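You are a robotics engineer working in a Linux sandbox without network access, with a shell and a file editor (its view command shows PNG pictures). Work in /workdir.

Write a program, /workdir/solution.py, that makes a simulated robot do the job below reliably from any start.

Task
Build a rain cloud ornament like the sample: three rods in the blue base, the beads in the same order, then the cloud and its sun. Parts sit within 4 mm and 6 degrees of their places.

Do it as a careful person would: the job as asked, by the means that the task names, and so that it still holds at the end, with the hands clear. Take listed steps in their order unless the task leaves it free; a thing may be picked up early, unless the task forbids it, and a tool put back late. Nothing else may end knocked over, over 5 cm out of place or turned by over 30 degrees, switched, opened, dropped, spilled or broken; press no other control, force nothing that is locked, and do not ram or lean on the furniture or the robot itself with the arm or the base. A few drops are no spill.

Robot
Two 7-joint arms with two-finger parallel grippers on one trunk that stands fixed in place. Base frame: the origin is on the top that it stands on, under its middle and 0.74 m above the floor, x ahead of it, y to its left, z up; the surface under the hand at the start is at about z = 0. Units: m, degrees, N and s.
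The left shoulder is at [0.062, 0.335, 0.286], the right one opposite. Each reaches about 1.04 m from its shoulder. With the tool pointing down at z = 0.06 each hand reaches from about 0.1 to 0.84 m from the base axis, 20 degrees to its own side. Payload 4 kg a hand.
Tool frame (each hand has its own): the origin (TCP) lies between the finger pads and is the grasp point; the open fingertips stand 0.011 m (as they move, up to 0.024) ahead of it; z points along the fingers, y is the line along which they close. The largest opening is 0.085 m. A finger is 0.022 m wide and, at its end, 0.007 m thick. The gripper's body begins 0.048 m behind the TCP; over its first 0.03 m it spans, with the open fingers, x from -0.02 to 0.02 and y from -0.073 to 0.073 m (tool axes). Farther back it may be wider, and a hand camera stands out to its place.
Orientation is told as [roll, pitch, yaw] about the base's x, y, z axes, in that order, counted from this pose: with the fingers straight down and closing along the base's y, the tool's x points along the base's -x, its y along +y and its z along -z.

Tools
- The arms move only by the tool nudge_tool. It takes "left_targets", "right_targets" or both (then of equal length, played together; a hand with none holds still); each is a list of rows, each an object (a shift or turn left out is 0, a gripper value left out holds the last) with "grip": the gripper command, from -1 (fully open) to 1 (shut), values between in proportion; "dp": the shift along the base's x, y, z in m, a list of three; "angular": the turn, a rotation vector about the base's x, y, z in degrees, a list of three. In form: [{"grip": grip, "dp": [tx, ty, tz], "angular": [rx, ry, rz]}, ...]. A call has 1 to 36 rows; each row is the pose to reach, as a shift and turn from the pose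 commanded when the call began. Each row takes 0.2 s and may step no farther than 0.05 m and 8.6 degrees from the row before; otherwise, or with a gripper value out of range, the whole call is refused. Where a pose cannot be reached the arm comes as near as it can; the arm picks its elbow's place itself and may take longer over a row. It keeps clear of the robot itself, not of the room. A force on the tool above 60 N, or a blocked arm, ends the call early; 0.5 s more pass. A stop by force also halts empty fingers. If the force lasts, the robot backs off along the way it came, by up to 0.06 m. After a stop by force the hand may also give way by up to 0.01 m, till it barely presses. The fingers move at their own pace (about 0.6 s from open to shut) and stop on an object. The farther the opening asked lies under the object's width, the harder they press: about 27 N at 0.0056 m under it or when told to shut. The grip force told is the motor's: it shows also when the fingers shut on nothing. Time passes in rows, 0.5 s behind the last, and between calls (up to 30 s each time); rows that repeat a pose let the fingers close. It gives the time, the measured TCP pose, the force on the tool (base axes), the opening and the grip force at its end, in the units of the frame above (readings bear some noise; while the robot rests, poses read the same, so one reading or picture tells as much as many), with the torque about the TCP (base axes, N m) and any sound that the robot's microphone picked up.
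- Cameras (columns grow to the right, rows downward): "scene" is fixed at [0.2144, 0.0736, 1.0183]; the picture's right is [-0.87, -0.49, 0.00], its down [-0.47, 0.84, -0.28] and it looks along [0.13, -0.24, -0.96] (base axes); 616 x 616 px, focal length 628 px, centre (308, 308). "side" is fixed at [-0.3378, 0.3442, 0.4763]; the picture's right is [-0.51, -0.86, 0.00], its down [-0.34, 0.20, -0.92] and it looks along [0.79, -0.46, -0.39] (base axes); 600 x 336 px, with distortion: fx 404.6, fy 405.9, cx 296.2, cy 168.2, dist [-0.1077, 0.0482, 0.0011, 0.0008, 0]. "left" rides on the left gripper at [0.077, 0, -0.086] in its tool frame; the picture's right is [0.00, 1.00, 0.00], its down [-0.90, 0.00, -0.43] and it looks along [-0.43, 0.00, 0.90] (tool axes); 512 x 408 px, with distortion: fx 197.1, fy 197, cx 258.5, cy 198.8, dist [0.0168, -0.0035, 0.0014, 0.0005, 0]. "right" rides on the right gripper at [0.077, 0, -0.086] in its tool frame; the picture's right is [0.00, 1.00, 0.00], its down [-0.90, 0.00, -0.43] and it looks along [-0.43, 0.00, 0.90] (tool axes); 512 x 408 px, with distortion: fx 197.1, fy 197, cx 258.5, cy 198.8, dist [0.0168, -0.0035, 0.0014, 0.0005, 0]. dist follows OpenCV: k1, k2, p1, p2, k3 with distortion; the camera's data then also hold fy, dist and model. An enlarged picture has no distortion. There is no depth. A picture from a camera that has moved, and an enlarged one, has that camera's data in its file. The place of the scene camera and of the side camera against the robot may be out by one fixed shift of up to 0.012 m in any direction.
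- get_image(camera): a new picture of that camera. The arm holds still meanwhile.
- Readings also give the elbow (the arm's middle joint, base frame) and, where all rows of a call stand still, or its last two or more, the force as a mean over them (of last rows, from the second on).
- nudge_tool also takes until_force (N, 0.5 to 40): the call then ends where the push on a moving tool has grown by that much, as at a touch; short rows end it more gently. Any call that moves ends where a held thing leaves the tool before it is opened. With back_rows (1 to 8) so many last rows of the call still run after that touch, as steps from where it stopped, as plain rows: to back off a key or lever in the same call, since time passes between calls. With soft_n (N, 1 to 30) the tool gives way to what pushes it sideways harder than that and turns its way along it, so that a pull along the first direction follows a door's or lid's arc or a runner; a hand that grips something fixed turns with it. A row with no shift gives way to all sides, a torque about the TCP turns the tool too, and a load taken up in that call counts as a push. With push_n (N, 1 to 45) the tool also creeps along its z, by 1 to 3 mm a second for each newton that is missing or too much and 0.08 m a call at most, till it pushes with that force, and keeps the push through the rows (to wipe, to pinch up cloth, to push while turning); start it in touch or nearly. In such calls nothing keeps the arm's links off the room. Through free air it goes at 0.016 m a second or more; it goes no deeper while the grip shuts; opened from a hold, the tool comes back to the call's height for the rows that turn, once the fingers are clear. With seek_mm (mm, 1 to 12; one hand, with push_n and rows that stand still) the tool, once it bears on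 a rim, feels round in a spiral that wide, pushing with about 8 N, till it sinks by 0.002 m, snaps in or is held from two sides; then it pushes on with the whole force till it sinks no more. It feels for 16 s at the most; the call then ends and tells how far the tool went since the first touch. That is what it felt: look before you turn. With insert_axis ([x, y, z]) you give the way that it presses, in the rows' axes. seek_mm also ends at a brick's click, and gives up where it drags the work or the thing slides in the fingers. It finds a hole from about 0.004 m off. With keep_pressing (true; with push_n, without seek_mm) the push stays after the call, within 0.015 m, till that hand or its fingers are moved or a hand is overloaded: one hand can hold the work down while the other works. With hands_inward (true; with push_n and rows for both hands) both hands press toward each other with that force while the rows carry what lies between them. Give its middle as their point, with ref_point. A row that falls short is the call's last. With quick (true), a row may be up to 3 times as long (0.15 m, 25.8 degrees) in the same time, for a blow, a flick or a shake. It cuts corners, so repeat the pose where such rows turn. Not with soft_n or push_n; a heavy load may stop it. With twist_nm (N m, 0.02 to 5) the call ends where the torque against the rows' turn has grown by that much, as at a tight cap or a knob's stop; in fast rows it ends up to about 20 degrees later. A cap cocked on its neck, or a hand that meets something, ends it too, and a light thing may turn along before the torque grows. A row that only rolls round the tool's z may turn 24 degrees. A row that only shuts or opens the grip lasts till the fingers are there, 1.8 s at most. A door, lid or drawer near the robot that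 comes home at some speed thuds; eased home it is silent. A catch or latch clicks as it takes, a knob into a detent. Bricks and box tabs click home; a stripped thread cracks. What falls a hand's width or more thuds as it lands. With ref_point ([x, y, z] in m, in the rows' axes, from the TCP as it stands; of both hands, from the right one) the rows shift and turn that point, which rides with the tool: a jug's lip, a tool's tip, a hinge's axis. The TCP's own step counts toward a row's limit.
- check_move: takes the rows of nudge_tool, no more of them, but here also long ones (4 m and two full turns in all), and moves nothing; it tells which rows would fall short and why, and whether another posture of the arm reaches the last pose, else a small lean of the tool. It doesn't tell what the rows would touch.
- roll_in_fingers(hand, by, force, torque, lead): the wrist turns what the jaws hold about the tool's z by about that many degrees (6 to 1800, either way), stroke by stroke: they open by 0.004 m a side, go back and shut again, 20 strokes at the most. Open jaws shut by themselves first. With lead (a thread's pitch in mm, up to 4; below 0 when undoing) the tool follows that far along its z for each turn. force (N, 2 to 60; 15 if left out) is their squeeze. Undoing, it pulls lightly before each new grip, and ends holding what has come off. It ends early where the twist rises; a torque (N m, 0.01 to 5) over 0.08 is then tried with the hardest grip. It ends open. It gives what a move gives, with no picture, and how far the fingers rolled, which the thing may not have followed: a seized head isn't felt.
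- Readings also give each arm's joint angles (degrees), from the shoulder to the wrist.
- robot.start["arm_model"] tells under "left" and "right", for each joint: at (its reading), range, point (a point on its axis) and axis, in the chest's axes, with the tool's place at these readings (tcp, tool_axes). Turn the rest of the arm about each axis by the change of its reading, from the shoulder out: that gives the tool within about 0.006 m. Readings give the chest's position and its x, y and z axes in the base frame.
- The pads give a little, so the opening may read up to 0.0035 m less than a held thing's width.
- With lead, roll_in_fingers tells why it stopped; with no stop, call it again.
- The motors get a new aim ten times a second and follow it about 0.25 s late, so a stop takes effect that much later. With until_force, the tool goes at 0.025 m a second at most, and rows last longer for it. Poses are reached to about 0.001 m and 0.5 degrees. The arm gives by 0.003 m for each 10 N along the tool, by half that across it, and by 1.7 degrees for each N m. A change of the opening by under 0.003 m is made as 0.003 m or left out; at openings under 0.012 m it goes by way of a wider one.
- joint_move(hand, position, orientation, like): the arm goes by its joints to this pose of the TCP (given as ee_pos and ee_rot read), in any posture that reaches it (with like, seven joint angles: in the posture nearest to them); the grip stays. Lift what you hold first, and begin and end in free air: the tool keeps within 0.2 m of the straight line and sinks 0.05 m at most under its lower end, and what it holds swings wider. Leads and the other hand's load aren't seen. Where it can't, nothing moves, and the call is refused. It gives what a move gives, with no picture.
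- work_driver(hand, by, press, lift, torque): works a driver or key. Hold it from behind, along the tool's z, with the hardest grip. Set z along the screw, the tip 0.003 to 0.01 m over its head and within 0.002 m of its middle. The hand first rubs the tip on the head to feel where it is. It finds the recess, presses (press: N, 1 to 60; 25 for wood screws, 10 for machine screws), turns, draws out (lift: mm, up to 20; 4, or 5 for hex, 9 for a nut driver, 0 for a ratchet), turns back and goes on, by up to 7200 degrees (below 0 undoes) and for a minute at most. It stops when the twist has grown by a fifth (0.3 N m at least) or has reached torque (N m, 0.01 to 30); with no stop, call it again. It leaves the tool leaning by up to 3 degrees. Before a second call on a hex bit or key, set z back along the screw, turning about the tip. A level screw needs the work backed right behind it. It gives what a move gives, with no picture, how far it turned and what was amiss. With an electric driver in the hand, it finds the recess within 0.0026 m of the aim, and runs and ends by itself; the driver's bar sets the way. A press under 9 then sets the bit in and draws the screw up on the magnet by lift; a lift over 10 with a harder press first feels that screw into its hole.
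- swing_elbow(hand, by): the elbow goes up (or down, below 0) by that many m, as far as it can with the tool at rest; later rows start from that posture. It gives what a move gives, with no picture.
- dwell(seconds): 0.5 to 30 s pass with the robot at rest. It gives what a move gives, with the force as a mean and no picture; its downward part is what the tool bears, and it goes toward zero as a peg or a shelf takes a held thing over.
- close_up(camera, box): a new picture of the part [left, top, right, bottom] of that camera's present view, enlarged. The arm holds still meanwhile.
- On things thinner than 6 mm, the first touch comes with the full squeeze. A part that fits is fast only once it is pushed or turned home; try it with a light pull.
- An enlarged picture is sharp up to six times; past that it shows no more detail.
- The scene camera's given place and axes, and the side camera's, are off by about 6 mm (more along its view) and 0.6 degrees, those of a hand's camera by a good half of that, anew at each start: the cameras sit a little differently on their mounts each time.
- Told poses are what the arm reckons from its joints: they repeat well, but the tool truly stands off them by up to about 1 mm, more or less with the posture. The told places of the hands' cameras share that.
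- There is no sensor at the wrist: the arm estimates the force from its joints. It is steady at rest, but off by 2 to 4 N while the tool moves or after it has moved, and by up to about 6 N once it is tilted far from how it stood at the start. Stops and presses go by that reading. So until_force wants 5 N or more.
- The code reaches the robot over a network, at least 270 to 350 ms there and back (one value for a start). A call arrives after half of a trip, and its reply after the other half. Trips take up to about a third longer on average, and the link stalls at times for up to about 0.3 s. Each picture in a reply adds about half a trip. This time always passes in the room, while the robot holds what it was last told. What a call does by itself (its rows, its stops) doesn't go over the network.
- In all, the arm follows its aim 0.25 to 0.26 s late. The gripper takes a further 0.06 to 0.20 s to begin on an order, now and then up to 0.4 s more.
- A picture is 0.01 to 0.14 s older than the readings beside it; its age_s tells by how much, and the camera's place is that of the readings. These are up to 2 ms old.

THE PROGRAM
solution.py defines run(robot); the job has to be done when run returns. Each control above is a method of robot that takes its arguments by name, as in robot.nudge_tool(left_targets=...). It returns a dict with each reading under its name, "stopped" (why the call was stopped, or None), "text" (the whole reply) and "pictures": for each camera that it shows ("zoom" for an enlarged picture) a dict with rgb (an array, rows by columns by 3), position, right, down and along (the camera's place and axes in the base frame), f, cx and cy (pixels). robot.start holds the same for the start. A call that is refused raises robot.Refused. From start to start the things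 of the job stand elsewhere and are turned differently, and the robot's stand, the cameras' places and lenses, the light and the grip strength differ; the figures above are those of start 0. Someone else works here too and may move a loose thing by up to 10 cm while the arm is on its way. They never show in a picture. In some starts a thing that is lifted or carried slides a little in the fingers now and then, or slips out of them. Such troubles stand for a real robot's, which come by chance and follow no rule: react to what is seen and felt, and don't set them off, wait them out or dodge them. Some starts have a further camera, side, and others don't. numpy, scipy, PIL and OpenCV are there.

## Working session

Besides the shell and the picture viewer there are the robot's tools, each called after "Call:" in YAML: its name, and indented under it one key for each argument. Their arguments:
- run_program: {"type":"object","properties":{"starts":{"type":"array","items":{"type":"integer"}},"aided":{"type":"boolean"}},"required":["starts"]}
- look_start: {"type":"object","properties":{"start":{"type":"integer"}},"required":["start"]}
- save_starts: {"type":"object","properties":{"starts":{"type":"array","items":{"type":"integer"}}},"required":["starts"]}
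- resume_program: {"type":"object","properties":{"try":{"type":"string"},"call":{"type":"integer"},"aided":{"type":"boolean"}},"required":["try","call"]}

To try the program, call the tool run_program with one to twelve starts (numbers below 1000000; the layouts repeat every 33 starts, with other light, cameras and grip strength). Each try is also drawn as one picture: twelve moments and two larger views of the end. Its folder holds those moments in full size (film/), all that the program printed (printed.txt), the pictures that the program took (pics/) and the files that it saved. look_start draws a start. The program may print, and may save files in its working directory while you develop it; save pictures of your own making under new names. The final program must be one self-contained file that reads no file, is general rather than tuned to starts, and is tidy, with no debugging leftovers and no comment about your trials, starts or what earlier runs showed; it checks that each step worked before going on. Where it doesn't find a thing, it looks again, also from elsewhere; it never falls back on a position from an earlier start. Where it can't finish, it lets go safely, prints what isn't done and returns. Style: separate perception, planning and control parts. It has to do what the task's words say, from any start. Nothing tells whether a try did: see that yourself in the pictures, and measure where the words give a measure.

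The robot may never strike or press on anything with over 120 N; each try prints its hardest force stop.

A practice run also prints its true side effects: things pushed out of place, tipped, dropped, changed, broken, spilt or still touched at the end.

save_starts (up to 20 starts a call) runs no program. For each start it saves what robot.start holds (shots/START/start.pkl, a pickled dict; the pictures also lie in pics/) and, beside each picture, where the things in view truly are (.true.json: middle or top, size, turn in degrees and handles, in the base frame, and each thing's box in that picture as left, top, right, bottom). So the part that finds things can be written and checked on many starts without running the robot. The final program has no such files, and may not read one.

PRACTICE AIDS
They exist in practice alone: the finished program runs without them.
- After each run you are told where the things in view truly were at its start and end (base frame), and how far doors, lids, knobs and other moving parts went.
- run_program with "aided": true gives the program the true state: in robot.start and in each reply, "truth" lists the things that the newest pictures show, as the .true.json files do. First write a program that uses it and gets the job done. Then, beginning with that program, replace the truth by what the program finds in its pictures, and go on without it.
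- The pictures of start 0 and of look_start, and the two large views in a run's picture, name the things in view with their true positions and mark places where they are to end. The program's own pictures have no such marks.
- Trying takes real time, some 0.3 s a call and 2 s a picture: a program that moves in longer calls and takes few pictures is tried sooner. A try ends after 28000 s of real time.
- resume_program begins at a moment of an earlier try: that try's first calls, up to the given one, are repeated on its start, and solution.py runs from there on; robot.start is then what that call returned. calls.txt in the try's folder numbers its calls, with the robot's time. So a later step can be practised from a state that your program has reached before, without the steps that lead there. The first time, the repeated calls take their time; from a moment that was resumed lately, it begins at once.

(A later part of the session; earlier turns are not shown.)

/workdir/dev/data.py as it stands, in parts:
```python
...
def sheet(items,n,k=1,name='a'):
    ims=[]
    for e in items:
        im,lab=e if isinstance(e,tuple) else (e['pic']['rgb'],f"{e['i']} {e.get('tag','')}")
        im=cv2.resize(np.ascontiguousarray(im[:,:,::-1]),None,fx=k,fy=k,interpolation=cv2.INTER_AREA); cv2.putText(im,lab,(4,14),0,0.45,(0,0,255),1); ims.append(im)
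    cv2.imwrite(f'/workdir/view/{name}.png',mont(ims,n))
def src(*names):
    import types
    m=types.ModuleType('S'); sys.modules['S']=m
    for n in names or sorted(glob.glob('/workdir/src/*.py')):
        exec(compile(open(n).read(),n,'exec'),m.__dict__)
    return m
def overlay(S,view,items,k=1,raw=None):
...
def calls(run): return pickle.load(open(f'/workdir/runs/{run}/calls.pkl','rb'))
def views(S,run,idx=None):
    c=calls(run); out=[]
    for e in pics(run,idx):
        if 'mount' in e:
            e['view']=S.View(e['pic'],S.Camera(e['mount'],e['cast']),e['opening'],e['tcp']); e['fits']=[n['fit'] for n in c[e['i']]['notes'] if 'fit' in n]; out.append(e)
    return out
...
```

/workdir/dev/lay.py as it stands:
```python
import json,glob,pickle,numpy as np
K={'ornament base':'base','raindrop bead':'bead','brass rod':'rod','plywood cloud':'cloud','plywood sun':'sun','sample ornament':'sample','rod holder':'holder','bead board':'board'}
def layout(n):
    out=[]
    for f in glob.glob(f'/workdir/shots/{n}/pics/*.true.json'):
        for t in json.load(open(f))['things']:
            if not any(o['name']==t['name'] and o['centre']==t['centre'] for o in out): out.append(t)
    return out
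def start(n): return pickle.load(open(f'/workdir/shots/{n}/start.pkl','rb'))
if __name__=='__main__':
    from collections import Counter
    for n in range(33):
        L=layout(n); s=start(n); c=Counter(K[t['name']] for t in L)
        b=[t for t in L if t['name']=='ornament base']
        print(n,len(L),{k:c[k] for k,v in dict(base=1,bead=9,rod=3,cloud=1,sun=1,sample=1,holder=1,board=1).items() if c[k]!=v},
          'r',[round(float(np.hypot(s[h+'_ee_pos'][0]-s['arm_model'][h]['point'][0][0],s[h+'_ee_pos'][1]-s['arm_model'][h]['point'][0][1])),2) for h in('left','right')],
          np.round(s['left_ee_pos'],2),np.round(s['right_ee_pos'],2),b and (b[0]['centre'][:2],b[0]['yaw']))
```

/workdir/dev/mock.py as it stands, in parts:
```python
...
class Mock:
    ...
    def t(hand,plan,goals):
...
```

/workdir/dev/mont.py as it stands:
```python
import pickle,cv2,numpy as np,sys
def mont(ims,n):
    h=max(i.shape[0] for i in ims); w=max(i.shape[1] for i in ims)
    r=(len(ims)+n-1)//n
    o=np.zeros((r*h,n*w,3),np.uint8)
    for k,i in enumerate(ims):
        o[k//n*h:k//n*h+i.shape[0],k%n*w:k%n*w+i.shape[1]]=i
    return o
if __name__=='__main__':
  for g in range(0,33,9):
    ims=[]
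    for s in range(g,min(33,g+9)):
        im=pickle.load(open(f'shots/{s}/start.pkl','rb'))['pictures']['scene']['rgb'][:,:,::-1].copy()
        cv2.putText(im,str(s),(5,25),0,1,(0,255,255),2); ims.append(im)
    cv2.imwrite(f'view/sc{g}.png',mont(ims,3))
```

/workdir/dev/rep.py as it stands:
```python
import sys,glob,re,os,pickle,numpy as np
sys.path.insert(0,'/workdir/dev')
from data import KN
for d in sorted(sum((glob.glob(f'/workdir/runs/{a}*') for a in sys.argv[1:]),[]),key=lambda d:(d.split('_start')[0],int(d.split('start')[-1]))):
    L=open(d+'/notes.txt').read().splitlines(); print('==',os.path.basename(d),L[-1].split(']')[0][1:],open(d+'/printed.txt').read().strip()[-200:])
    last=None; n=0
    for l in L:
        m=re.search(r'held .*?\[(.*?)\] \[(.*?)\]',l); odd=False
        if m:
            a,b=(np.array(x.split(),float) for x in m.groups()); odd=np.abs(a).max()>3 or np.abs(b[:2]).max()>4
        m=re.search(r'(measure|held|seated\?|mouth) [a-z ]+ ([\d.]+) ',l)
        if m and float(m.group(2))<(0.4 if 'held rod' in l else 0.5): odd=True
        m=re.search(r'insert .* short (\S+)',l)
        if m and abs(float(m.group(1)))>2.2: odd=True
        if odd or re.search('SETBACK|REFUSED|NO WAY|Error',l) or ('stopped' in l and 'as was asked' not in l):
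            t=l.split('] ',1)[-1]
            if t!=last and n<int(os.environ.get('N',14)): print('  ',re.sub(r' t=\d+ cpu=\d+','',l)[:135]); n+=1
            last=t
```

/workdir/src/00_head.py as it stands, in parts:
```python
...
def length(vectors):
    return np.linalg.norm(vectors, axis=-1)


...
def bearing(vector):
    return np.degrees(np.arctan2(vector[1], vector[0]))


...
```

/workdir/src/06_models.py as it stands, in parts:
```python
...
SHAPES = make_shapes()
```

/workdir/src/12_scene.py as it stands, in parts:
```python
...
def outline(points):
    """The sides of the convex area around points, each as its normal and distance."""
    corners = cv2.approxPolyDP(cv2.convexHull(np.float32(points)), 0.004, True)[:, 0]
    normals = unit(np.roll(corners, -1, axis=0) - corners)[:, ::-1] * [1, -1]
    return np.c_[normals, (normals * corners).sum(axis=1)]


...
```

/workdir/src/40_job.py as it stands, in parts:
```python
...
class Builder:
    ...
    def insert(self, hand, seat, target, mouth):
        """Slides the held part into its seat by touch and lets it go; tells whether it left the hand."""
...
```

Call:
run_program:
  starts: [1,2,4,9,10,15,16,17]
  aided: true

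```text
start 1: the program ran to its end; ended at 667 s after 394 calls; force stops 0; side effects: none; picture: runs/010_start1/film.png
truly, at the start (base frame, m): ornament base middle [0.391, -0.145, 0.015], turned -36.0 degrees; raindrop bead middle [0.245, -0.187, 0.014], turned 167.0 degrees; raindrop bead middle [0.353, -0.025, 0.014], turned 105.0 degrees; raindrop bead middle [0.27, -0.057, 0.014], turned -169.0 degrees; raindrop bead middle [0.184, 0.048, 0.026], turned -94.0 degrees; raindrop bead middle [0.431, -0.07, 0.014], turned 165.0 degrees; raindrop bead middle [0.332, 0.018, 0.014], turned 140.0 degrees; raindrop bead middle [0.18, 0.195, 0.01], turned -145.0 degrees; raindrop bead middle [0.303, -0.24, 0.014], turned -60.0 degrees; raindrop bead middle [0.067, 0.07, 0.014], turned 48.0 degrees; brass rod middle [0.527, -0.28, 0.076], turned -68.0 degrees; brass rod middle [0.544, -0.322, 0.076], turned -68.0 degrees; brass rod middle [0.561, -0.364, 0.076], turned -68.0 degrees; plywood cloud middle [0.616, -0.201, 0.029], turned -79.0 degrees; plywood sun middle [0.527, -0.399, 0.039], turned -68.0 degrees; rod holder middle [0.502, -0.35, 0.02], turned -68.0 degrees
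truly, at the end (base frame, m): ornament base middle [0.391, -0.145, 0.015], turned -36.0 degrees; raindrop bead middle [0.391, -0.146, 0.071], turned 178.0 degrees; raindrop bead middle [0.391, -0.146, 0.098], turned 84.0 degrees; raindrop bead middle [0.357, -0.121, 0.098], turned -141.0 degrees; raindrop bead middle [0.426, -0.17, 0.071], turned -152.0 degrees; raindrop bead middle [0.356, -0.121, 0.044], turned -179.0 degrees; raindrop bead middle [0.357, -0.121, 0.071], turned 142.0 degrees; raindrop bead middle [0.425, -0.17, 0.044], turned -112.0 degrees; raindrop bead middle [0.391, -0.145, 0.044], turned -3.0 degrees; raindrop bead middle [0.426, -0.17, 0.098], turned -26.0 degrees; brass rod middle [0.391, -0.145, 0.072], turned -20.0 degrees; brass rod middle [0.357, -0.121, 0.072], turned -35.0 degrees; brass rod middle [0.425, -0.17, 0.072], turned -50.0 degrees; plywood cloud middle [0.392, -0.146, 0.151], turned -36.0 degrees; plywood sun middle [0.425, -0.169, 0.172], turned -36.0 degrees; sample ornament middle [0.636, 0.003, 0.121], turned -36.0 degrees
The ornament is built.

start 2: the program ran to its end; ended at 823 s after 388 calls; force stops 0; side effects: none; picture: runs/010_start2/film.png
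truly, at the start (base frame, m): ornament base middle [0.232, -0.126, 0.015], turned 131.0 degrees; raindrop bead middle [0.418, 0.103, 0.014], turned 164.0 degrees; raindrop bead middle [0.302, -0.009, 0.014], turned -105.0 degrees; raindrop bead middle [0.12, 0.188, 0.01], turned 159.0 degrees; raindrop bead middle [0.428, 0.039, 0.014], turned -101.0 degrees; raindrop bead middle [0.354, -0.082, 0.014], turned 106.0 degrees; raindrop bead middle [0.417, -0.14, 0.014], turned 40.0 degrees; raindrop bead middle [0.422, -0.055, 0.014], turned -52.0 degrees; raindrop bead middle [0.425, 0.173, 0.014], turned -84.0 degrees; raindrop bead middle [0.335, 0.251, 0.014], turned -76.0 degrees; brass rod middle [0.255, -0.28, 0.076], turned -98.0 degrees; brass rod middle [0.249, -0.325, 0.076], turned -98.0 degrees; brass rod middle [0.243, -0.37, 0.076], turned -98.0 degrees; plywood cloud middle [0.375, -0.273, 0.029], turned 61.0 degrees; plywood sun middle [0.196, -0.383, 0.039], turned -98.0 degrees; sample ornament middle [0.578, -0.121, 0.121], turned -72.0 degrees
truly, at the end (base frame, m): ornament base middle [0.232, -0.126, 0.015], turned 131.0 degrees; raindrop bead middle [0.26, -0.158, 0.044], turned 107.0 degrees; raindrop bead middle [0.204, -0.095, 0.044], turned -108.0 degrees; raindrop bead middle [0.12, 0.188, 0.01], turned 159.0 degrees; raindrop bead middle [0.232, -0.126, 0.044], turned -96.0 degrees; raindrop bead middle [0.232, -0.128, 0.07], turned 94.0 degrees; raindrop bead middle [0.232, -0.127, 0.097], turned 39.0 degrees; raindrop bead middle [0.26, -0.158, 0.071], turned -44.0 degrees; raindrop bead middle [0.26, -0.158, 0.098], turned -121.0 degrees; raindrop bead middle [0.335, 0.251, 0.014], turned -76.0 degrees; brass rod middle [0.26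, -0.158, 0.072], turned -93.0 degrees; brass rod middle [0.204, -0.095, 0.072], turned -94.0 degrees; plywood cloud middle [0.375, -0.273, 0.029], turned 61.0 degrees; plywood sun middle [0.196, -0.383, 0.039], turned -98.0 degrees; bead board middle [0.165, 0.096, 0.01], turned -72.0 degrees
Not done: teal bead (the teal bead is not where it was), blue bead, cloud, sun

start 4: the program ran to its end; ended at 1098 s after 421 calls; force stops 0; side effects: none; picture: runs/010_start4/film.png
truly, at the start (base frame, m): ornament base middle [0.469, -0.174, 0.015], turned -174.0 degrees; raindrop bead middle [0.169, 0.178, 0.01], turned 104.0 degrees; raindrop bead middle [0.335, -0.031, 0.014], turned -72.0 degrees; raindrop bead middle [0.237, 0.216, 0.014], turned 24.0 degrees; raindrop bead middle [0.47, -0.095, 0.014], turned 136.0 degrees; raindrop bead middle [0.346, 0.221, 0.014], turned 97.0 degrees; raindrop bead middle [0.323, -0.181, 0.014], turned 156.0 degrees; raindrop bead middle [0.295, -0.251, 0.014], turned 67.0 degrees; raindrop bead middle [0.447, 0.017, 0.014], turned 46.0 degrees; raindrop bead middle [0.438, 0.077, 0.014], turned 127.0 degrees; brass rod middle [0.451, -0.279, 0.076], turned -89.0 degrees; brass rod middle [0.452, -0.324, 0.076], turned -89.0 degrees; brass rod middle [0.453, -0.369, 0.076], turned -89.0 degrees; plywood cloud middle [0.154, -0.197, 0.029], turned -100.0 degrees; plywood sun middle [0.409, -0.39, 0.039], turned -89.0 degrees; sample ornament middle [0.629, -0.388, 0.121], turned -55.0 degrees
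truly, at the end (base frame, m): ornament base middle [0.469, -0.174, 0.015], turned -174.0 degrees; raindrop bead middle [0.372, 0.064, 0.01], turned -24.0 degrees; raindrop bead middle [0.469, -0.173, 0.098], turned -89.0 degrees; raindrop bead middle [0.428, -0.179, 0.071], turned -44.0 degrees; raindrop bead middle [0.511, -0.168, 0.098], turned 87.0 degrees; raindrop bead middle [0.511, -0.169, 0.044], turned 34.0 degrees; raindrop bead middle [0.51, -0.169, 0.071], turned 119.0 degrees; raindrop bead middle [0.427, -0.178, 0.044], turned 100.0 degrees; raindrop bead middle [0.469, -0.174, 0.044], turned 18.0 degrees; raindrop bead middle [0.469, -0.173, 0.071], turned 94.0 degrees; brass rod middle [0.469, -0.174, 0.072], turned -84.0 degrees; brass rod middle [0.511, -0.169, 0.072], turned -98.0 degrees; brass rod middle [0.427, -0.179, 0.072], turned -54.0 degrees; plywood cloud middle [0.154, -0.197, 0.029], turned -100.0 degrees; plywood sun middle [0.409, -0.39, 0.039], turned -89.0 degrees; bead board middle [0.272, 0.13, 0.01], turned -87.0 degrees
Not done: blue bead (the blue bead is out of the hands' reach), cloud, sun

start 9: the program ran to its end; ended at 764 s after 406 calls; force stops 0; side effects: none; picture: runs/010_start9/film.png
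truly, at the start (base frame, m): ornament base middle [0.385, -0.062, 0.015], turned -176.0 degrees; raindrop bead middle [0.43, 0.136, 0.014], turned 75.0 degrees; raindrop bead middle [0.291, 0.138, 0.026], turned -71.0 degrees; raindrop bead middle [0.245, 0.194, 0.014], turned -174.0 degrees; raindrop bead middle [0.434, 0.084, 0.01], turned -80.0 degrees; raindrop bead middle [0.257, -0.109, 0.014], turned 89.0 degrees; raindrop bead middle [0.38, 0.208, 0.014], turned -164.0 degrees; raindrop bead middle [0.465, -0.185, 0.014], turned 78.0 degrees; raindrop bead middle [0.299, -0.205, 0.014], turned -46.0 degrees; raindrop bead middle [0.403, -0.159, 0.014], turned -19.0 degrees; brass rod middle [0.4, -0.315, 0.076], turned -89.0 degrees; brass rod middle [0.401, -0.36, 0.076], turned -89.0 degrees; brass rod middle [0.402, -0.405, 0.076], turned -89.0 degrees; plywood cloud middle [0.234, -0.229, 0.029], turned 105.0 degrees; plywood sun middle [0.358, -0.426, 0.039], turned -89.0 degrees; bead board middle [0.324, 0.082, 0.01], turned -89.0 degrees
truly, at the end (base frame, m): ornament base middle [0.385, -0.062, 0.015], turned -176.0 degrees; raindrop bead middle [0.385, -0.062, 0.071], turned 80.0 degrees; raindrop bead middle [0.386, -0.061, 0.098], turned -77.0 degrees; raindrop bead middle [0.386, -0.062, 0.044], turned 140.0 degrees; raindrop bead middle [0.343, -0.065, 0.071], turned 75.0 degrees; raindrop bead middle [0.343, -0.066, 0.098], turned 108.0 degrees; raindrop bead middle [0.427, -0.058, 0.071], turned 173.0 degrees; raindrop bead middle [0.343, -0.065, 0.044], turned 94.0 degrees; raindrop bead middle [0.428, -0.058, 0.098], turned -57.0 degrees; raindrop bead middle [0.427, -0.059, 0.044], turned 54.0 degrees; brass rod middle [0.386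, -0.062, 0.072], turned -11.0 degrees; brass rod middle [0.427, -0.058, 0.072], turned -10.0 degrees; brass rod middle [0.343, -0.065, 0.072], turned 19.0 degrees; plywood cloud middle [0.385, -0.062, 0.151], turned -175.0 degrees; plywood sun middle [0.344, -0.065, 0.172], turned 5.0 degrees; bead board middle [0.324, 0.082, 0.01], turned -89.0 degrees
The ornament is built.

start 10: the program ran to its end; ended at 644 s after 374 calls; force stops 0; side effects: none; picture: runs/010_start10/film.png
truly, at the start (base frame, m): ornament base middle [0.375, -0.362, 0.015], turned -115.0 degrees; raindrop bead middle [0.2, -0.138, 0.014], turned 95.0 degrees; raindrop bead middle [0.377, -0.006, 0.014], turned -80.0 degrees; raindrop bead middle [0.172, 0.057, 0.026], turned 163.0 degrees; raindrop bead middle [0.325, -0.086, 0.014], turned -28.0 degrees; raindrop bead middle [0.136, -0.16, 0.014], turned 2.0 degrees; raindrop bead middle [0.338, -0.176, 0.014], turned 136.0 degrees; raindrop bead middle [0.26, 0.159, 0.014], turned 90.0 degrees; raindrop bead middle [0.378, -0.097, 0.014], turned 74.0 degrees; raindrop bead middle [0.201, 0.137, 0.026], turned -24.0 degrees; brass rod middle [0.254, -0.398, 0.076], turned -91.0 degrees; brass rod middle [0.254, -0.443, 0.076], turned -91.0 degrees; brass rod middle [0.253, -0.488, 0.076], turned -91.0 degrees; plywood cloud middle [0.156, -0.271, 0.029], turned -108.0 degrees; plywood sun middle [0.208, -0.507, 0.039], turned -91.0 degrees; sample ornament middle [0.523, -0.384, 0.121], turned -84.0 degrees
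truly, at the end (base frame, m): ornament base middle [0.375, -0.362, 0.015], turned -115.0 degrees; raindrop bead middle [0.393, -0.324, 0.044], turned 104.0 degrees; raindrop bead middle [0.376, -0.362, 0.098], turned -98.0 degrees; raindrop bead middle [0.358, -0.4, 0.071], turned 80.0 degrees; raindrop bead middle [0.394, -0.323, 0.098], turned -19.0 degrees; raindrop bead middle [0.358, -0.401, 0.098], turned -155.0 degrees; raindrop bead middle [0.358, -0.4, 0.044], turned 154.0 degrees; raindrop bead middle [0.393, -0.324, 0.071], turned 55.0 degrees; raindrop bead middle [0.376, -0.362, 0.044], turned 65.0 degrees; raindrop bead middle [0.375, -0.362, 0.071], turned -92.0 degrees; brass rod middle [0.376, -0.362, 0.072], turned -84.0 degrees; brass rod middle [0.393, -0.323, 0.072], turned -84.0 degrees; brass rod middle [0.358, -0.4, 0.072], turned -40.0 degrees; plywood cloud middle [0.376, -0.363, 0.151], turned -114.0 degrees; plywood sun middle [0.36, -0.4, 0.172], turned 66.0 degrees; sample ornament middle [0.523, -0.384, 0.121], turned -84.0 degrees
The ornament is built.

start 15: the program ran to its end; ended at 844 s after 483 calls; force stops 0; side effects: none; picture: runs/010_start15/film.png
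truly, at the start (base frame, m): ornament base middle [0.328, 0.024, 0.015], turned 35.0 degrees; raindrop bead middle [0.022, 0.146, 0.014], turned 150.0 degrees; raindrop bead middle [0.115, 0.202, 0.014], turned -2.0 degrees; raindrop bead middle [0.089, 0.085, 0.026], turned 103.0 degrees; raindrop bead middle [0.214, 0.034, 0.014], turned -129.0 degrees; raindrop bead middle [0.051, 0.221, 0.014], turned 104.0 degrees; raindrop bead middle [0.194, 0.166, 0.014], turned -146.0 degrees; raindrop bead middle [0.199, -0.048, 0.014], turned -57.0 degrees; raindrop bead middle [0.227, 0.131, 0.01], turned 120.0 degrees; raindrop bead middle [0.351, -0.162, 0.014], turned 176.0 degrees; brass rod middle [0.453, -0.163, 0.076], turned -25.0 degrees; brass rod middle [0.494, -0.183, 0.076], turned -25.0 degrees; brass rod middle [0.534, -0.202, 0.076], turned -25.0 degrees; plywood cloud middle [0.261, -0.171, 0.029], turned 140.0 degrees; plywood sun middle [0.533, -0.251, 0.039], turned -25.0 degrees; rod holder middle [0.481, -0.232, 0.02], turned -25.0 degrees
truly, at the end (base frame, m): ornament base middle [0.328, 0.024, 0.015], turned 35.0 degrees; raindrop bead middle [0.294, 0.0, 0.044], turned 79.0 degrees; raindrop bead middle [0.362, 0.048, 0.044], turned 179.0 degrees; raindrop bead middle [0.294, 0.0, 0.098], turned 102.0 degrees; raindrop bead middle [0.328, 0.024, 0.044], turned 136.0 degrees; raindrop bead middle [0.362, 0.049, 0.098], turned -46.0 degrees; raindrop bead middle [0.328, 0.024, 0.098], turned -153.0 degrees; raindrop bead middle [0.294, 0.0, 0.071], turned -92.0 degrees; raindrop bead middle [0.362, 0.049, 0.071], turned -147.0 degrees; raindrop bead middle [0.329, 0.024, 0.071], turned -156.0 degrees; brass rod middle [0.328, 0.024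, 0.072], turned 5.0 degrees; brass rod middle [0.294, 0.0, 0.072], turned 5.0 degrees; brass rod middle [0.362, 0.049, 0.072], turned 37.0 degrees; plywood cloud middle [0.328, 0.025, 0.151], turned 36.0 degrees; plywood sun middle [0.362, 0.049, 0.172], turned 36.0 degrees; bead board middle [0.103, 0.088, 0.01], turned -45.0 degrees
The ornament is built.

start 16: the program ran to its end; ended at 1606 s after 763 calls; force stops 0; side effects: none; picture: runs/010_start16/film.png
truly, at the start (base frame, m): ornament base middle [0.419, -0.116, 0.015], turned -25.0 degrees; raindrop bead middle [0.281, 0.21, 0.014], turned -62.0 degrees; raindrop bead middle [0.471, -0.012, 0.014], turned -69.0 degrees; raindrop bead middle [0.371, 0.218, 0.014], turned 82.0 degrees; raindrop bead middle [0.187, 0.024, 0.026], turned -157.0 degrees; raindrop bead middle [0.211, -0.196, 0.014], turned -46.0 degrees; raindrop bead middle [0.233, 0.142, 0.014], turned -30.0 degrees; raindrop bead middle [0.22, 0.195, 0.014], turned -55.0 degrees; raindrop bead middle [0.313, -0.022, 0.011], turned 55.0 degrees; raindrop bead middle [0.246, -0.117, 0.014], turned -92.0 degrees; brass rod middle [0.326, -0.337, 0.076], turned -120.0 degrees; brass rod middle [0.304, -0.376, 0.076], turned -120.0 degrees; brass rod middle [0.281, -0.415, 0.076], turned -120.0 degrees; plywood cloud middle [0.462, -0.277, 0.029], turned -111.0 degrees; plywood sun middle [0.232, -0.41, 0.039], turned -120.0 degrees; sample ornament middle [0.617, -0.216, 0.121], turned -63.0 degrees
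truly, at the end (base frame, m): ornament base middle [0.419, -0.116, 0.015], turned -25.0 degrees; raindrop bead middle [0.281, 0.21, 0.014], turned -62.0 degrees; raindrop bead middle [0.471, -0.012, 0.014], turned -69.0 degrees; raindrop bead middle [0.371, 0.218, 0.014], turned 82.0 degrees; raindrop bead middle [0.187, 0.024, 0.026], turned -157.0 degrees; raindrop bead middle [0.211, -0.196, 0.014], turned -46.0 degrees; raindrop bead middle [0.233, 0.142, 0.014], turned -30.0 degrees; raindrop bead middle [0.22, 0.195, 0.014], turned -55.0 degrees; raindrop bead middle [0.313, -0.022, 0.011], turned 55.0 degrees; raindrop bead middle [0.246, -0.117, 0.014], turned -92.0 degrees; brass rod middle [0.42, -0.199, 0.021], turned -76.0 degrees; brass rod middle [0.42, -0.116, 0.072], turned -84.0 degrees; brass rod middle [0.381, -0.099, 0.072], turned -100.0 degrees; plywood cloud middle [0.462, -0.277, 0.029], turned -111.0 degrees; plywood sun middle [0.232, -0.41, 0.039], turned -120.0 degrees; bead board middle [0.207, -0.021, 0.01], turned -99.0 degrees
Not done: rod (no rod was found), teal bead, blue bead, white bead, blue bead, white bead, teal bead, white bead, teal bead, blue bead, cloud, sun

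start 17: the program ran to its end; ended at 781 s after 407 calls; force stops 0; side effects: none; picture: runs/010_start17/film.png
truly, at the start (base frame, m): ornament base middle [0.366, -0.154, 0.015], turned 62.0 degrees; raindrop bead middle [0.208, 0.147, 0.01], turned -36.0 degrees; raindrop bead middle [0.084, 0.069, 0.014], turned -24.0 degrees; raindrop bead middle [0.251, 0.078, 0.014], turned -60.0 degrees; raindrop bead middle [0.091, 0.006, 0.026], turned 96.0 degrees; raindrop bead middle [0.264, 0.128, 0.014], turned -75.0 degrees; raindrop bead middle [0.188, 0.027, 0.026], turned -96.0 degrees; raindrop bead middle [0.234, -0.071, 0.014], turned 63.0 degrees; raindrop bead middle [0.092, 0.13, 0.014], turned 122.0 degrees; raindrop bead middle [0.246, -0.26, 0.014], turned 104.0 degrees; brass rod middle [0.463, -0.27, 0.076], turned -67.0 degrees; brass rod middle [0.481, -0.312, 0.076], turned -67.0 degrees; brass rod middle [0.498, -0.353, 0.076], turned -67.0 degrees; plywood cloud middle [0.576, -0.233, 0.029], turned 9.0 degrees; plywood sun middle [0.465, -0.389, 0.039], turned -67.0 degrees; rod holder middle [0.439, -0.34, 0.02], turned -67.0 degrees
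truly, at the end (base frame, m): ornament base middle [0.366, -0.154, 0.015], turned 62.0 degrees; raindrop bead middle [0.208, 0.147, 0.01], turned -36.0 degrees; raindrop bead middle [0.386, -0.117, 0.044], turned -84.0 degrees; raindrop bead middle [0.366, -0.154, 0.044], turned -74.0 degrees; raindrop bead middle [0.386, -0.117, 0.071], turned 137.0 degrees; raindrop bead middle [0.366, -0.154, 0.071], turned -103.0 degrees; raindrop bead middle [0.367, -0.154, 0.098], turned -137.0 degrees; raindrop bead middle [0.346, -0.191, 0.071], turned 54.0 degrees; raindrop bead middle [0.347, -0.191, 0.098], turned 97.0 degrees; raindrop bead middle [0.346, -0.191, 0.044], turned 96.0 degrees; brass rod middle [0.347, -0.191, 0.072], turned -43.0 degrees; brass rod middle [0.366, -0.154, 0.072], turned -14.0 degrees; brass rod middle [0.387, -0.117, 0.072], turned -27.0 degrees; plywood cloud middle [0.576, -0.233, 0.029], turned 9.0 degrees; plywood sun middle [0.465, -0.389, 0.039], turned -67.0 degrees; bead board middle [0.173, 0.018, 0.01], turned -45.0 degrees
Not done: blue bead (the fingers met something on their way to the blue bead), cloud, sun
```

```bash
cd /workdir && sed -i "s/    if m and float(m.group(2))<0.55: odd=True/    if m and float(m.group(2))<(0.4 if 'held rod' in l else 0.5): odd=True/" dev/rep.py && python dev/rep.py 010
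```

```text
== 010_start1 392 t=664 cpu=79 The ornament is built.
   [314] held teal bead 0.88 71 [ 0.6 -0.7 -2.4] [ 4.9 -0.2 -0.9] w 0.0244
   [386] REFUSED joint_move it found no way there; nothing moved
== 010_start2 385 t=816 cpu=330 Not done: teal bead (the teal bead is not where it was), blue bead, cloud, sun
   [89] held rod 0.54 31 [ 1.9 -0.1 -4.2] [ 0.4  1.  -0. ] w 0.006
   [94] insert rod lift 0 depth 20.9 short 3.1 False
   [188] measure white bead 0.0 74 [0.1 0.5 0. ] z -0.0 lean 0
   [188] SETBACK the white bead is not where it was
   [280] measure teal bead 0.47 75 [-0.4 -0.3 -1.7] z 13.5 lean 103
   [280] SETBACK the teal bead is not where it was
   [295] measure teal bead 0.49 74 [-1.3 -1.9 -1.4] z 13.7 lean 104
   [295] SETBACK the teal bead is not where it was
   [309] measure teal bead 0.48 73 [ 0.4 -1.  -2. ] z 13.4 lean 103
   [309] SETBACK the teal bead is not where it was
   [324] measure teal bead 0.44 72 [-2.   1.8 -1.7] z 13.7 lean 104
   [324] SETBACK the teal bead is not where it was
   [339] measure teal bead 0.4 72 [ 0.6  3.6 -1. ] z 14.4 lean 106
   [339] SETBACK the teal bead is not where it was
== 010_start4 418 t=1062 cpu=677 Not done: blue bead (the blue bead is out of the hands' reach), cloud, sun
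   [81] held rod 0.68 30 [ 5.7 -0.1  1.4] [ 0.  3. -0.] w 0.0057
   [83] insert rod lift 0 depth 1.1 short 22.9 False
   [87] held rod 0.59 30 [-6.   0.1 -0.7] [-0.  -3.1  0. ] w 0.0057
   [119] measure white bead 0.0 73 [ 0.1 -0.1  0.2] z 0.0 lean 0
   [119] SETBACK the white bead is not where it was
   [239] measure white bead 0.23 76 [-3.6 16.4 15.4] z 28.6 lean 106
   [239] SETBACK the white bead is not where it was
   [327] stopped nudge_tool stopped in row 2 (right hand): the held thing left the tool; the commanded pose is now the measured one
   [330] measure white bead 0.02 76 [ -1.   -9.7 -16.4] z -0.0 lean 0
   [330] SETBACK the white bead is not where it was
   [359] SETBACK the blue bead is out of the hands' reach
== 010_start9 404 t=761 cpu=72 The ornament is built.
   [82] held rod 0.61 32 [ 2.9 -0.1 -5.6] [ 0.1  1.4 -0. ] w 0.006
   [87] insert rod lift 0 depth 18.4 short 5.6 False
   [102] held rod 0.51 29 [6.3 0.2 0.9] [-0.1  3.3  0. ] w 0.0056
   [104] insert rod lift 0 depth 1.2 short 22.8 False
   [108] held rod 0.55 28 [-5.8 -0.3 -0.8] [ 0.1 -3.  -0. ] w 0.0056
   [277] measure white bead 0.3 46 [-22.3   7.9   7.9] z 13.9 lean 98
   [277] SETBACK the white bead is not where it was
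   [297] measure white bead 0.26 46 [-21.6   8.4   7.7] z 13.7 lean 98
   [297] SETBACK the white bead is not where it was
== 010_start10 372 t=641 cpu=34 The ornament is built.
   [58] REFUSED joint_move it found no way there; nothing moved
== 010_start15 481 t=841 cpu=74 The ornament is built.
   [78] held rod 0.44 30 [-6.2  0.2 -1.5] [-0.1 -3.3 -0. ] w 0.0057
   [80] insert rod lift 0 depth -0.4 short 24.4 False
   [86] insert rod lift 0 depth -0.7 short 24.7 False
   [92] insert rod lift 0 depth -0.6 short 24.6 False
   [98] insert rod lift 0 depth -0.8 short 24.8 False
   [104] insert rod lift 0 depth -1.0 short 25.0 False
   [110] insert rod lift 0 depth -0.4 short 24.4 False
   [114] held rod 0.48 29 [ 4.8 -0.4  1.7] [0.2 2.7 0. ] w 0.0057
   [116] insert rod lift 0 depth 0.9 short 23.1 False
   [120] held rod 0.48 30 [-3.9  0.3 -0.8] [-0.1 -2.  -0. ] w 0.0057
   [122] insert rod lift 0 depth 0.7 short 23.3 False
   [128] insert rod lift 0 depth -0.7 short 24.7 False
   [134] insert rod lift 0 depth 0.5 short 23.5 False
   [140] insert rod lift 0 depth 0.7 short 23.3 False
== 010_start16 761 t=1602 cpu=97 Not done: rod (no rod was found), teal bead, blue bead, white bead, blue bead, white bead, teal bead, white bead, teal bead, blue bead, cloud, sun
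   [65] stopped joint_move stopped (right hand): the held thing left the tool; the commanded pose is now the measured one
   [65] SETBACK the right arm did not get through
   [68] seated? rod 0.0 32 [-0.3 -0.5 -1.2] [ 0.1 -0.1 -0. ]
   [70] seated? rod 0.27 32 [ 4.2 -2.1 -0. ] [ 0.6 -0.1  0. ]
   [127] SETBACK no rod was found
== 010_start17 404 t=775 cpu=172 Not done: blue bead (the fingers met something on their way to the blue bead), cloud, sun
   [212] SETBACK the fingers did not close on the white bead
   [254] held teal bead 0.8 70 [ 4.9 -0.4 -1.1] [ 2.9  1.2 -1.6] w 0.0232
   [310] measure blue bead 0.43 75 [-1.3  0.8 -0.2] z 14.8 lean 108
   [310] SETBACK the blue bead is not where it was
   [324] stopped nudge_tool stopped in row 10 (left hand): the arm was blocked (upper arm on something outside); the commanded pose is now
   [324] SETBACK the fingers met something on their way to the blue bead
   [336] measure blue bead 0.44 75 [-2.5  1.5 -0.9] z 14.2 lean 108
   [336] SETBACK the blue bead is not where it was
   [350] stopped nudge_tool stopped in row 9 (left hand): the arm was blocked (upper arm on something outside); the commanded pose is now 
   [350] SETBACK the fingers met something on their way to the blue bead
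   [365] stopped nudge_tool stopped in row 9 (left hand): the arm was blocked (upper arm on something outside); the commanded pose is now 
   [365] SETBACK the fingers met something on their way to the blue bead
   [378] measure blue bead 0.46 75 [-0.8  2.  -0.2] z 15.0 lean 108
   [378] SETBACK the blue bead is not where it was
```

```bash
cd /workdir && cat >> dev/data.py <<'E'
def shows(S,pairs,n=3,k=0.8,name='a'):
    sheet([(overlay(S,e['view'],[(S.SHAPES[a],b) for a,b in e['fits']],1,e['pic']['rgb']),f"{run} {e['i']}") for run,idx in pairs for e in views(S,run,idx)],n,k,name)
E
python - <<'E'
import sys; sys.path.insert(0,'dev')
from data import *
S=src(); S.note=lambda *a,**k:None
shows(S,[('010_start4',[81]),('010_start9',[102,82]),('010_start15',[78]),('010_start2',[280]),('010_start17',[310]),('010_start9',[277]),('010_start4',[239,119])])
c=calls('010_start17')
for i in range(318,326):
    x=c[i]; print(i,x['name'],x['reply'].get('left_joint angles'),x['reply'].get('left_elbow'),x['reply'].get('left_ee_pos'))
print(c[324]['reply']['text'][:500])
E
```

```text
318 nudge_tool [42.5, -5.0, -1.8, 85.0, -0.4, 94.9, 0.7] [0.0359, 0.3591, 0.7049] [0.272, 0.1176, 0.4511]
319 joint_move [24.7, 15.7, -0.9, 108.4, -20.6, 73.3, -7.5] [0.165, 0.287, 0.6912] [0.2774, 0.1086, 0.2356]
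320 joint_move [6.6, 35.6, 0.2, 132.7, -41.6, 51.0, -15.1] [0.3041, 0.3069, 0.628] [0.2136, 0.1513, 0.0923]
321 close_up None None None
322 close_up None None None
323 nudge_tool [3.9, 44.3, -1.1, 130.5, -42.9, 49.8, -9.2] [0.3531, 0.3149, 0.5871] [0.214, 0.1515, 0.0614]
324 nudge_tool [6.2, 47.2, 1.3, 130.5, -47.2, 47.5, -2.8] [0.3679, 0.3021, 0.5719] [0.2193, 0.1497, 0.0397]
325 nudge_tool [9.4, 17.5, 5.1, 124.5, -33.9, 75.5, -28.3] [0.1861, 0.3139, 0.687] [0.2195, 0.15, 0.2207]
clock: 574.1
left_ee_pos: [0.2193, 0.1497, 0.0397]
left_ee_rot: [-1.3, -45.2, -135.3]
left_wrist_force: [-2.3, 0.6, 1.4]
left_moment: [-0.05, -0.34, 0.37]
left_grip_width: 0.0413
left_gripper_force: 0.0
left_joint angles: [6.2, 47.2, 1.3, 130.5, -47.2, 47.5, -2.8]
left_elbow: [0.3679, 0.3021, 0.5719]
right_ee_pos: [0.3176, -0.2609, 0.4768]
right_ee_rot: [0.2, 0.1, -164.9]
right_wrist_force: [-0.5, -1.4, 2.4]
right_moment: [0.09, -0.25, 0.2]
right_grip_width: 0.0333
right_gripper_force: 0.0
right
```

View /workdir/view/a.png

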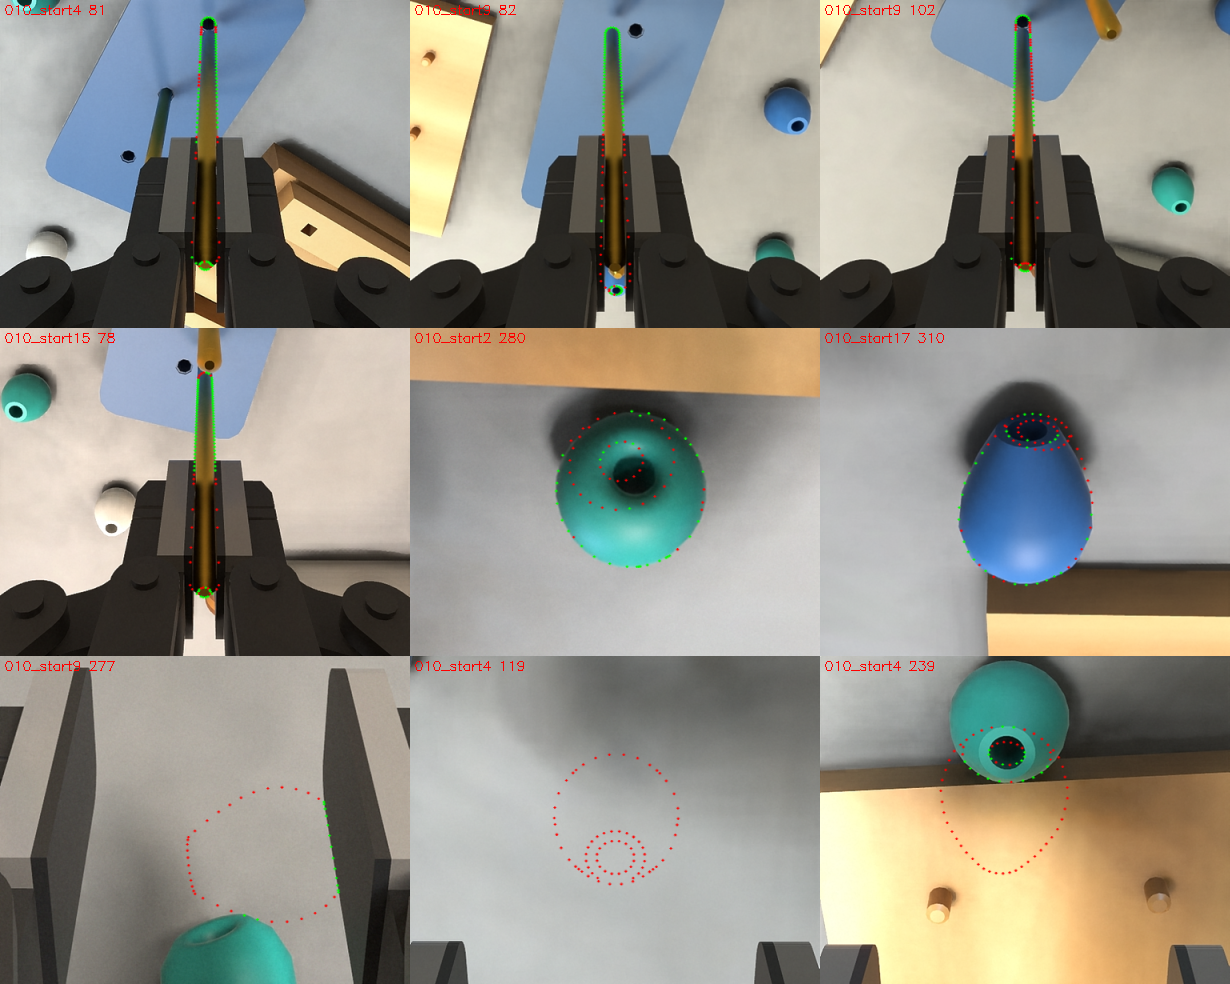

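```bash
cd /workdir && python - <<'E'
import sys; sys.path.insert(0,'dev')
from mock import *
c=calls('010_start17'); op=[n['open'] for x in c[:324] for n in x['notes'] if 'open' in n]
for o in (op[5],op[-1]):
    w=S.outline(o); g=w[:,2]-w[:,:2]@[0.3679,0.3021]; print(w[g.argmin()],g.min())
for r in ('010_start1','010_start15','009_start6','010_start9','010_start10','010_start16','010_start4'):
    o=[n['open'] for x in calls(r) for n in x['notes'] if 'open' in n]
    for oo in (o[5],o[-1]):
        h=cv2.approxPolyDP(cv2.convexHull(np.float32(oo)),0.004,True)[:,0]; L=S.length(np.roll(h,-1,0)-h); w=S.outline(oo)
        print(r,len(o),[(round(S.bearing(a)),round(float(a[2]),3),round(float(l),1)) for a,l in zip(w,L) if l>0.3])
E
grep -n "bead white\|white bead" runs/010_start9/notes.txt | cut -c1-120 | grep -v "held\|insert\|seated" | head -24
```

```text
[0.7  0.71 0.55] 0.07305715373735444
[0.7  0.71 0.55] 0.0730499147518347
6:[21 t=34 cpu=6]   bead white 0.88 [380.5 207.1  12.2] 0
9:[23 t=34 cpu=6]   bead white 0.79 [291.6 137.5  25. ] 0
18:[26 t=34 cpu=6]   near white bead 0.45 78 [ 0.5  0.4 -0. ]
21:[26 t=34 cpu=6]   near white bead 0.39 78 [ 0.4 -0.4 -0. ]
30:[30 t=34 cpu=8]   bead white 0.87 [ 465.7 -186.2   12.3] 0
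32:[31 t=34 cpu=8]   bead white 0.34 [ 555.  -441.9   12. ] 99
33:[31 t=34 cpu=8]   bead white 0.35 [ 598.5 -418.7   11.9] 109
35:[32 t=34 cpu=9]   bead white 0.3 [ 599.6 -361.3   12. ] 105
44:[35 t=56 cpu=9]   near white bead 0.46 73 [ 0.4  2.6 -0. ]
47:[35 t=56 cpu=9]   near white bead 0.61 78 [ 0.4 -0.5 -0.1]
54:[39 t=67 cpu=10]   near white bead 0.55 76 [ 0.9  0.2 -0.1]
57:[39 t=67 cpu=10]   near white bead 0.59 75 [ 0.6  0.  -0.1]
59:[39 t=67 cpu=10]   near white bead 0.45 78 [ 0.  -1.9 -0. ]
67:[42 t=74 cpu=11]   near white bead 0.48 72 [-0.1  1.9 -0. ]
116:[139 t=242 cpu=16]   near white bead 0.81 74 [0.2 0.7 0.1]
124:[156 t=268 cpu=18] PLAN white bead right 1.4 slant 0 open 0.041 [291.6 137.5  25. ]
126:[161 t=275 cpu=18] measure white bead 0.87 74 [ 0.3  0.2 -0.1] z 12.5 lean 0
134:[181 t=308 cpu=19]   near white bead 0.84 68 [0.1 0.7 0.3]
143:[198 t=336 cpu=21] PLAN white bead right 2.2 slant 0 open 0.041 [380.7 207.8  12.4]
145:[203 t=343 cpu=21] measure white bead 0.89 74 [-0.3  0.3  0. ] z -0.1 lean 0
161:[241 t=404 cpu=23] PLAN white bead right 3.7 slant 0 open 0.041 [ 465.8 -185.5   12.6]
162:[246 t=412 cpu=23] measure white bead 0.85 74 [-0.5 -0.  -0.1] z 0.0 lean 0
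173:[277 t=486 cpu=38] measure white bead 0.3 46 [-22.3   7.9   7.9] z 13.9 lean 98
174:[277 t=486 cpu=38] SETBACK the white bead is not where it wasTraceback (most recent call last):
  File "<stdin>", line 8, in <module>
IndexError: list index out of range
```

```bash
cd /workdir && python - <<'E'
import sys; sys.path.insert(0,'dev')
from mock import *
for r in ('010_start1','010_start15','009_start6','010_start9','010_start10','010_start16','010_start4'):
    o=[n['open'] for x in calls(r) for n in x['notes'] if 'open' in n]
    for oo in (o[min(5,len(o)-1)],o[-1]):
        h=cv2.approxPolyDP(cv2.convexHull(np.float32(oo)),0.004,True)[:,0]; L=S.length(np.roll(h,-1,0)-h); w=S.outline(oo)
        print(r,len(o),[(round(S.bearing(a)),round(float(a[2]),3),round(float(l),1)) for a,l in zip(w,L) if l>0.3])
c=calls('010_start9')
for i in range(264,278):
    x=c[i]; r=x['reply']; t=[t for t in r.get('truth') or [] if 'bead' in t['name'] and abs(t['centre'][1]-.1)<.14 ]
    h='left' if 'left' in str(x['args'])[:30] else 'right'
    print(i,x['name'],h,r.get(h+'_ee_pos'),r.get(h+'_ee_rot'),r.get(h+'_grip_width'),[(b['centre'],b.get('foot_top_z')) for b in t])
print(t[0])
E
sed -n '/^\[26[0-9] /,/^\[32[0-9] /p' runs/010_start9/notes.txt | cut -c1-130 | grep  "PLAN\|grip\|measure"
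```

```text
010_start1 5 [(-10, 0.852, 0.4), (45, 0.545, 0.8), (135, 0.331, 0.5), (-135, 0.329, 0.5), (-128, 0.361, 0.6), (-45, 0.937, 0.4)]
010_start1 5 [(-10, 0.852, 0.4), (45, 0.545, 0.8), (135, 0.331, 0.5), (-135, 0.329, 0.5), (-128, 0.361, 0.6), (-45, 0.937, 0.4)]
010_start15 7 [(45, 0.547, 0.8), (111, 0.431, 0.3), (-135, 0.33, 0.4), (-127, 0.367, 0.5), (-45, 0.842, 0.6)]
010_start15 7 [(45, 0.547, 0.8), (111, 0.431, 0.3), (-135, 0.33, 0.4), (-127, 0.367, 0.5), (-45, 0.842, 0.6)]
009_start6 5 [(45, 0.545, 0.9), (127, 0.364, 0.3), (-135, 0.332, 0.4), (-127, 0.366, 0.5), (-45, 0.838, 0.5)]
009_start6 5 [(45, 0.545, 0.9), (127, 0.364, 0.3), (-135, 0.332, 0.4), (-127, 0.366, 0.5), (-45, 0.838, 0.5)]
010_start9 7 [(87, 0.494, 0.3), (180, 0.082, 0.3), (-180, 0.082, 0.3), (-148, 0.263, 0.4), (-90, 0.742, 0.5), (0, 0.746, 1.1)]
010_start9 7 [(87, 0.494, 0.3), (180, 0.082, 0.3), (-180, 0.082, 0.3), (-148, 0.263, 0.4), (-90, 0.742, 0.5), (0, 0.746, 1.1)]
010_start10 9 [(83, 0.474, 0.6), (177, 0.172, 0.3), (-179, 0.169, 0.8), (-90, 0.79, 0.7), (0, 0.645, 1.1)]
010_start10 9 [(87, 0.472, 0.3), (177, 0.172, 0.3), (-179, 0.169, 0.8), (-90, 0.79, 0.7), (0, 0.645, 1.1)]
010_start16 170 [(-180, 0.08, 0.7), (-163, 0.18, 0.3), (-90, 0.742, 0.6), (0, 0.746, 1.1), (91, 0.469, 0.4)]
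010_start16 170 [(-175, 0.11, 1.0), (-90, 0.742, 0.7), (0, 0.749, 0.8), (67, 0.7, 0.5)]
010_start4 18 [(81, 0.566, 0.4), (99, 0.453, 0.4), (-180, 0.08, 0.7), (-169, 0.143, 0.4), (-90, 0.742, 0.6), (-1, 0.752, 0.5), (0, 0.749, 0.6)]
010_start4 18 [(81, 0.566, 0.4), (99, 0.453, 0.4), (-180, 0.08, 0.7), (-169, 0.143, 0.4), (-90, 0.742, 0.6), (-1, 0.752, 0.5), (0, 0.749, 0.6)]
264 joint_move right [0.289, -0.2692, 0.2851] [-0.2, -0.1, -165.2] 0.0316 [([0.434, 0.084, 0.01], [-0.01, 0.03])]
265 joint_move left [0.4403, 0.0835, 0.0923] [1.5, -41.3, -178.1] 0.0408 [([0.434, 0.084, 0.01], [-0.01, 0.03]), ([0.324, 0.082, 0.01], [0.0, 0.02])]
266 close_up left None None None [([0.434, 0.084, 0.01], [-0.01, 0.03]), ([0.324, 0.082, 0.01], [0.0, 0.02])]
267 close_up left None None None [([0.434, 0.084, 0.01], [-0.01, 0.03]), ([0.324, 0.082, 0.01], [0.0, 0.02])]
268 nudge_tool left [0.4409, 0.0843, 0.0617] [-4.0, -46.3, -176.2] 0.0408 [([0.434, 0.084, 0.01], [-0.01, 0.03]), ([0.324, 0.082, 0.01], [0.0, 0.02])]
269 nudge_tool left [0.4405, 0.0843, 0.0256] [-4.0, -46.2, -176.2] 0.0408 [([0.434, 0.084, 0.01], [-0.01, 0.03]), ([0.324, 0.082, 0.01], [0.0, 0.02])]
270 nudge_tool left [0.4406, 0.0844, 0.0258] [-4.0, -46.2, -176.2] 0.0232 [([0.434, 0.085, 0.011], [-0.008, 0.031]), ([0.324, 0.082, 0.01], [0.0, 0.02])]
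271 nudge_tool left [0.4408, 0.0841, 0.0907] [-4.0, -46.2, -176.2] 0.0232 [([0.434, 0.085, 0.076], [0.057, 0.096]), ([0.324, 0.082, 0.01], [0.0, 0.02])]
272 joint_move left [0.5474, 0.0217, 0.0889] [0.0, 52.0, 75.2] 0.0232 [([0.543, 0.007, 0.085], [0.068, 0.101]), ([0.324, 0.082, 0.01], [0.0, 0.02])]
273 nudge_tool left [0.5479, 0.0219, 0.0599] [0.0, 52.0, 75.3] 0.0232 [([0.544, 0.007, 0.056], [0.039, 0.072]), ([0.324, 0.082, 0.01], [0.0, 0.02])]
274 nudge_tool left [0.5479, 0.0212, 0.024] [0.0, 52.0, 75.2] 0.0232 [([0.544, 0.006, 0.02], [0.004, 0.036]), ([0.324, 0.082, 0.01], [0.0, 0.02])]
275 nudge_tool left [0.5478, 0.0213, 0.0241] [0.0, 52.0, 75.2] 0.032 [([0.547, 0.037, 0.011], [-0.009, 0.03]), ([0.324, 0.082, 0.01], [0.0, 0.02])]
276 nudge_tool left [0.5475, 0.0212, 0.0889] [0.0, 51.8, 75.2] 0.032 [([0.547, 0.037, 0.01], [-0.01, 0.03]), ([0.324, 0.082, 0.01], [0.0, 0.02])]
277 close_up left None None None [([0.547, 0.037, 0.01], [-0.01, 0.03]), ([0.324, 0.082, 0.01], [0.0, 0.02])]
{'name': 'raindrop bead', 'centre': [0.547, 0.037, 0.01], 'size': [0.025, 0.025, 0.027], 'yaw': -168.0, 'tilt': 110, 'foot_top_z': [-0.01, 0.03]}
[262 t=438 cpu=37] PLAN teal bead left 8.0 slant 41 open 0.041 [433.7  83.2  11.2]
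[267 t=460 cpu=38] measure teal bead 0.77 75 [-0.4  1.1  0.2] z 14.7 lean 110
[270 t=468 cpu=38] grip 0.0232 [-0.3  0.8 -0.1]
[277 t=486 cpu=38] measure white bead 0.3 46 [-22.3   7.9   7.9] z 13.9 lean 98
[283 t=497 cpu=52] PLAN teal bead left 8.7 slant 44 open 0.041 [547.7  35.4  11.2]
[286 t=518 cpu=52] measure teal bead 0.78 76 [-0.7  1.3 -0.7] z 14.4 lean 110
[289 t=525 cpu=52] grip 0.0228 [-0.2 -0.7  0.1]
[297 t=546 cpu=53] measure white bead 0.26 46 [-21.6   8.4   7.7] z 13.7 lean 98
[303 t=556 cpu=67] PLAN teal bead left 8.0 slant 42 open 0.041 [552.4  36.7  11. ]
[306 t=578 cpu=68] measure teal bead 0.79 76 [-0.8  1.  -0.2] z 14.3 lean 110
[309 t=586 cpu=68] grip 0.0232 [0.4 0.4 0.3]
[317 t=606 cpu=68] measure teal bead 0.91 68 [-1.6  4.  -6.3] z -0.3 lean 0
[317 t=606 cpu=69] PLAN teal bead left 2.8 slant 12 open 0.041 [542.4  12.   12.2]
[321 t=613 cpu=69] measure teal bead 0.89 68 [-0.2 -0.5 -0. ] z -0.4 lean 1
```

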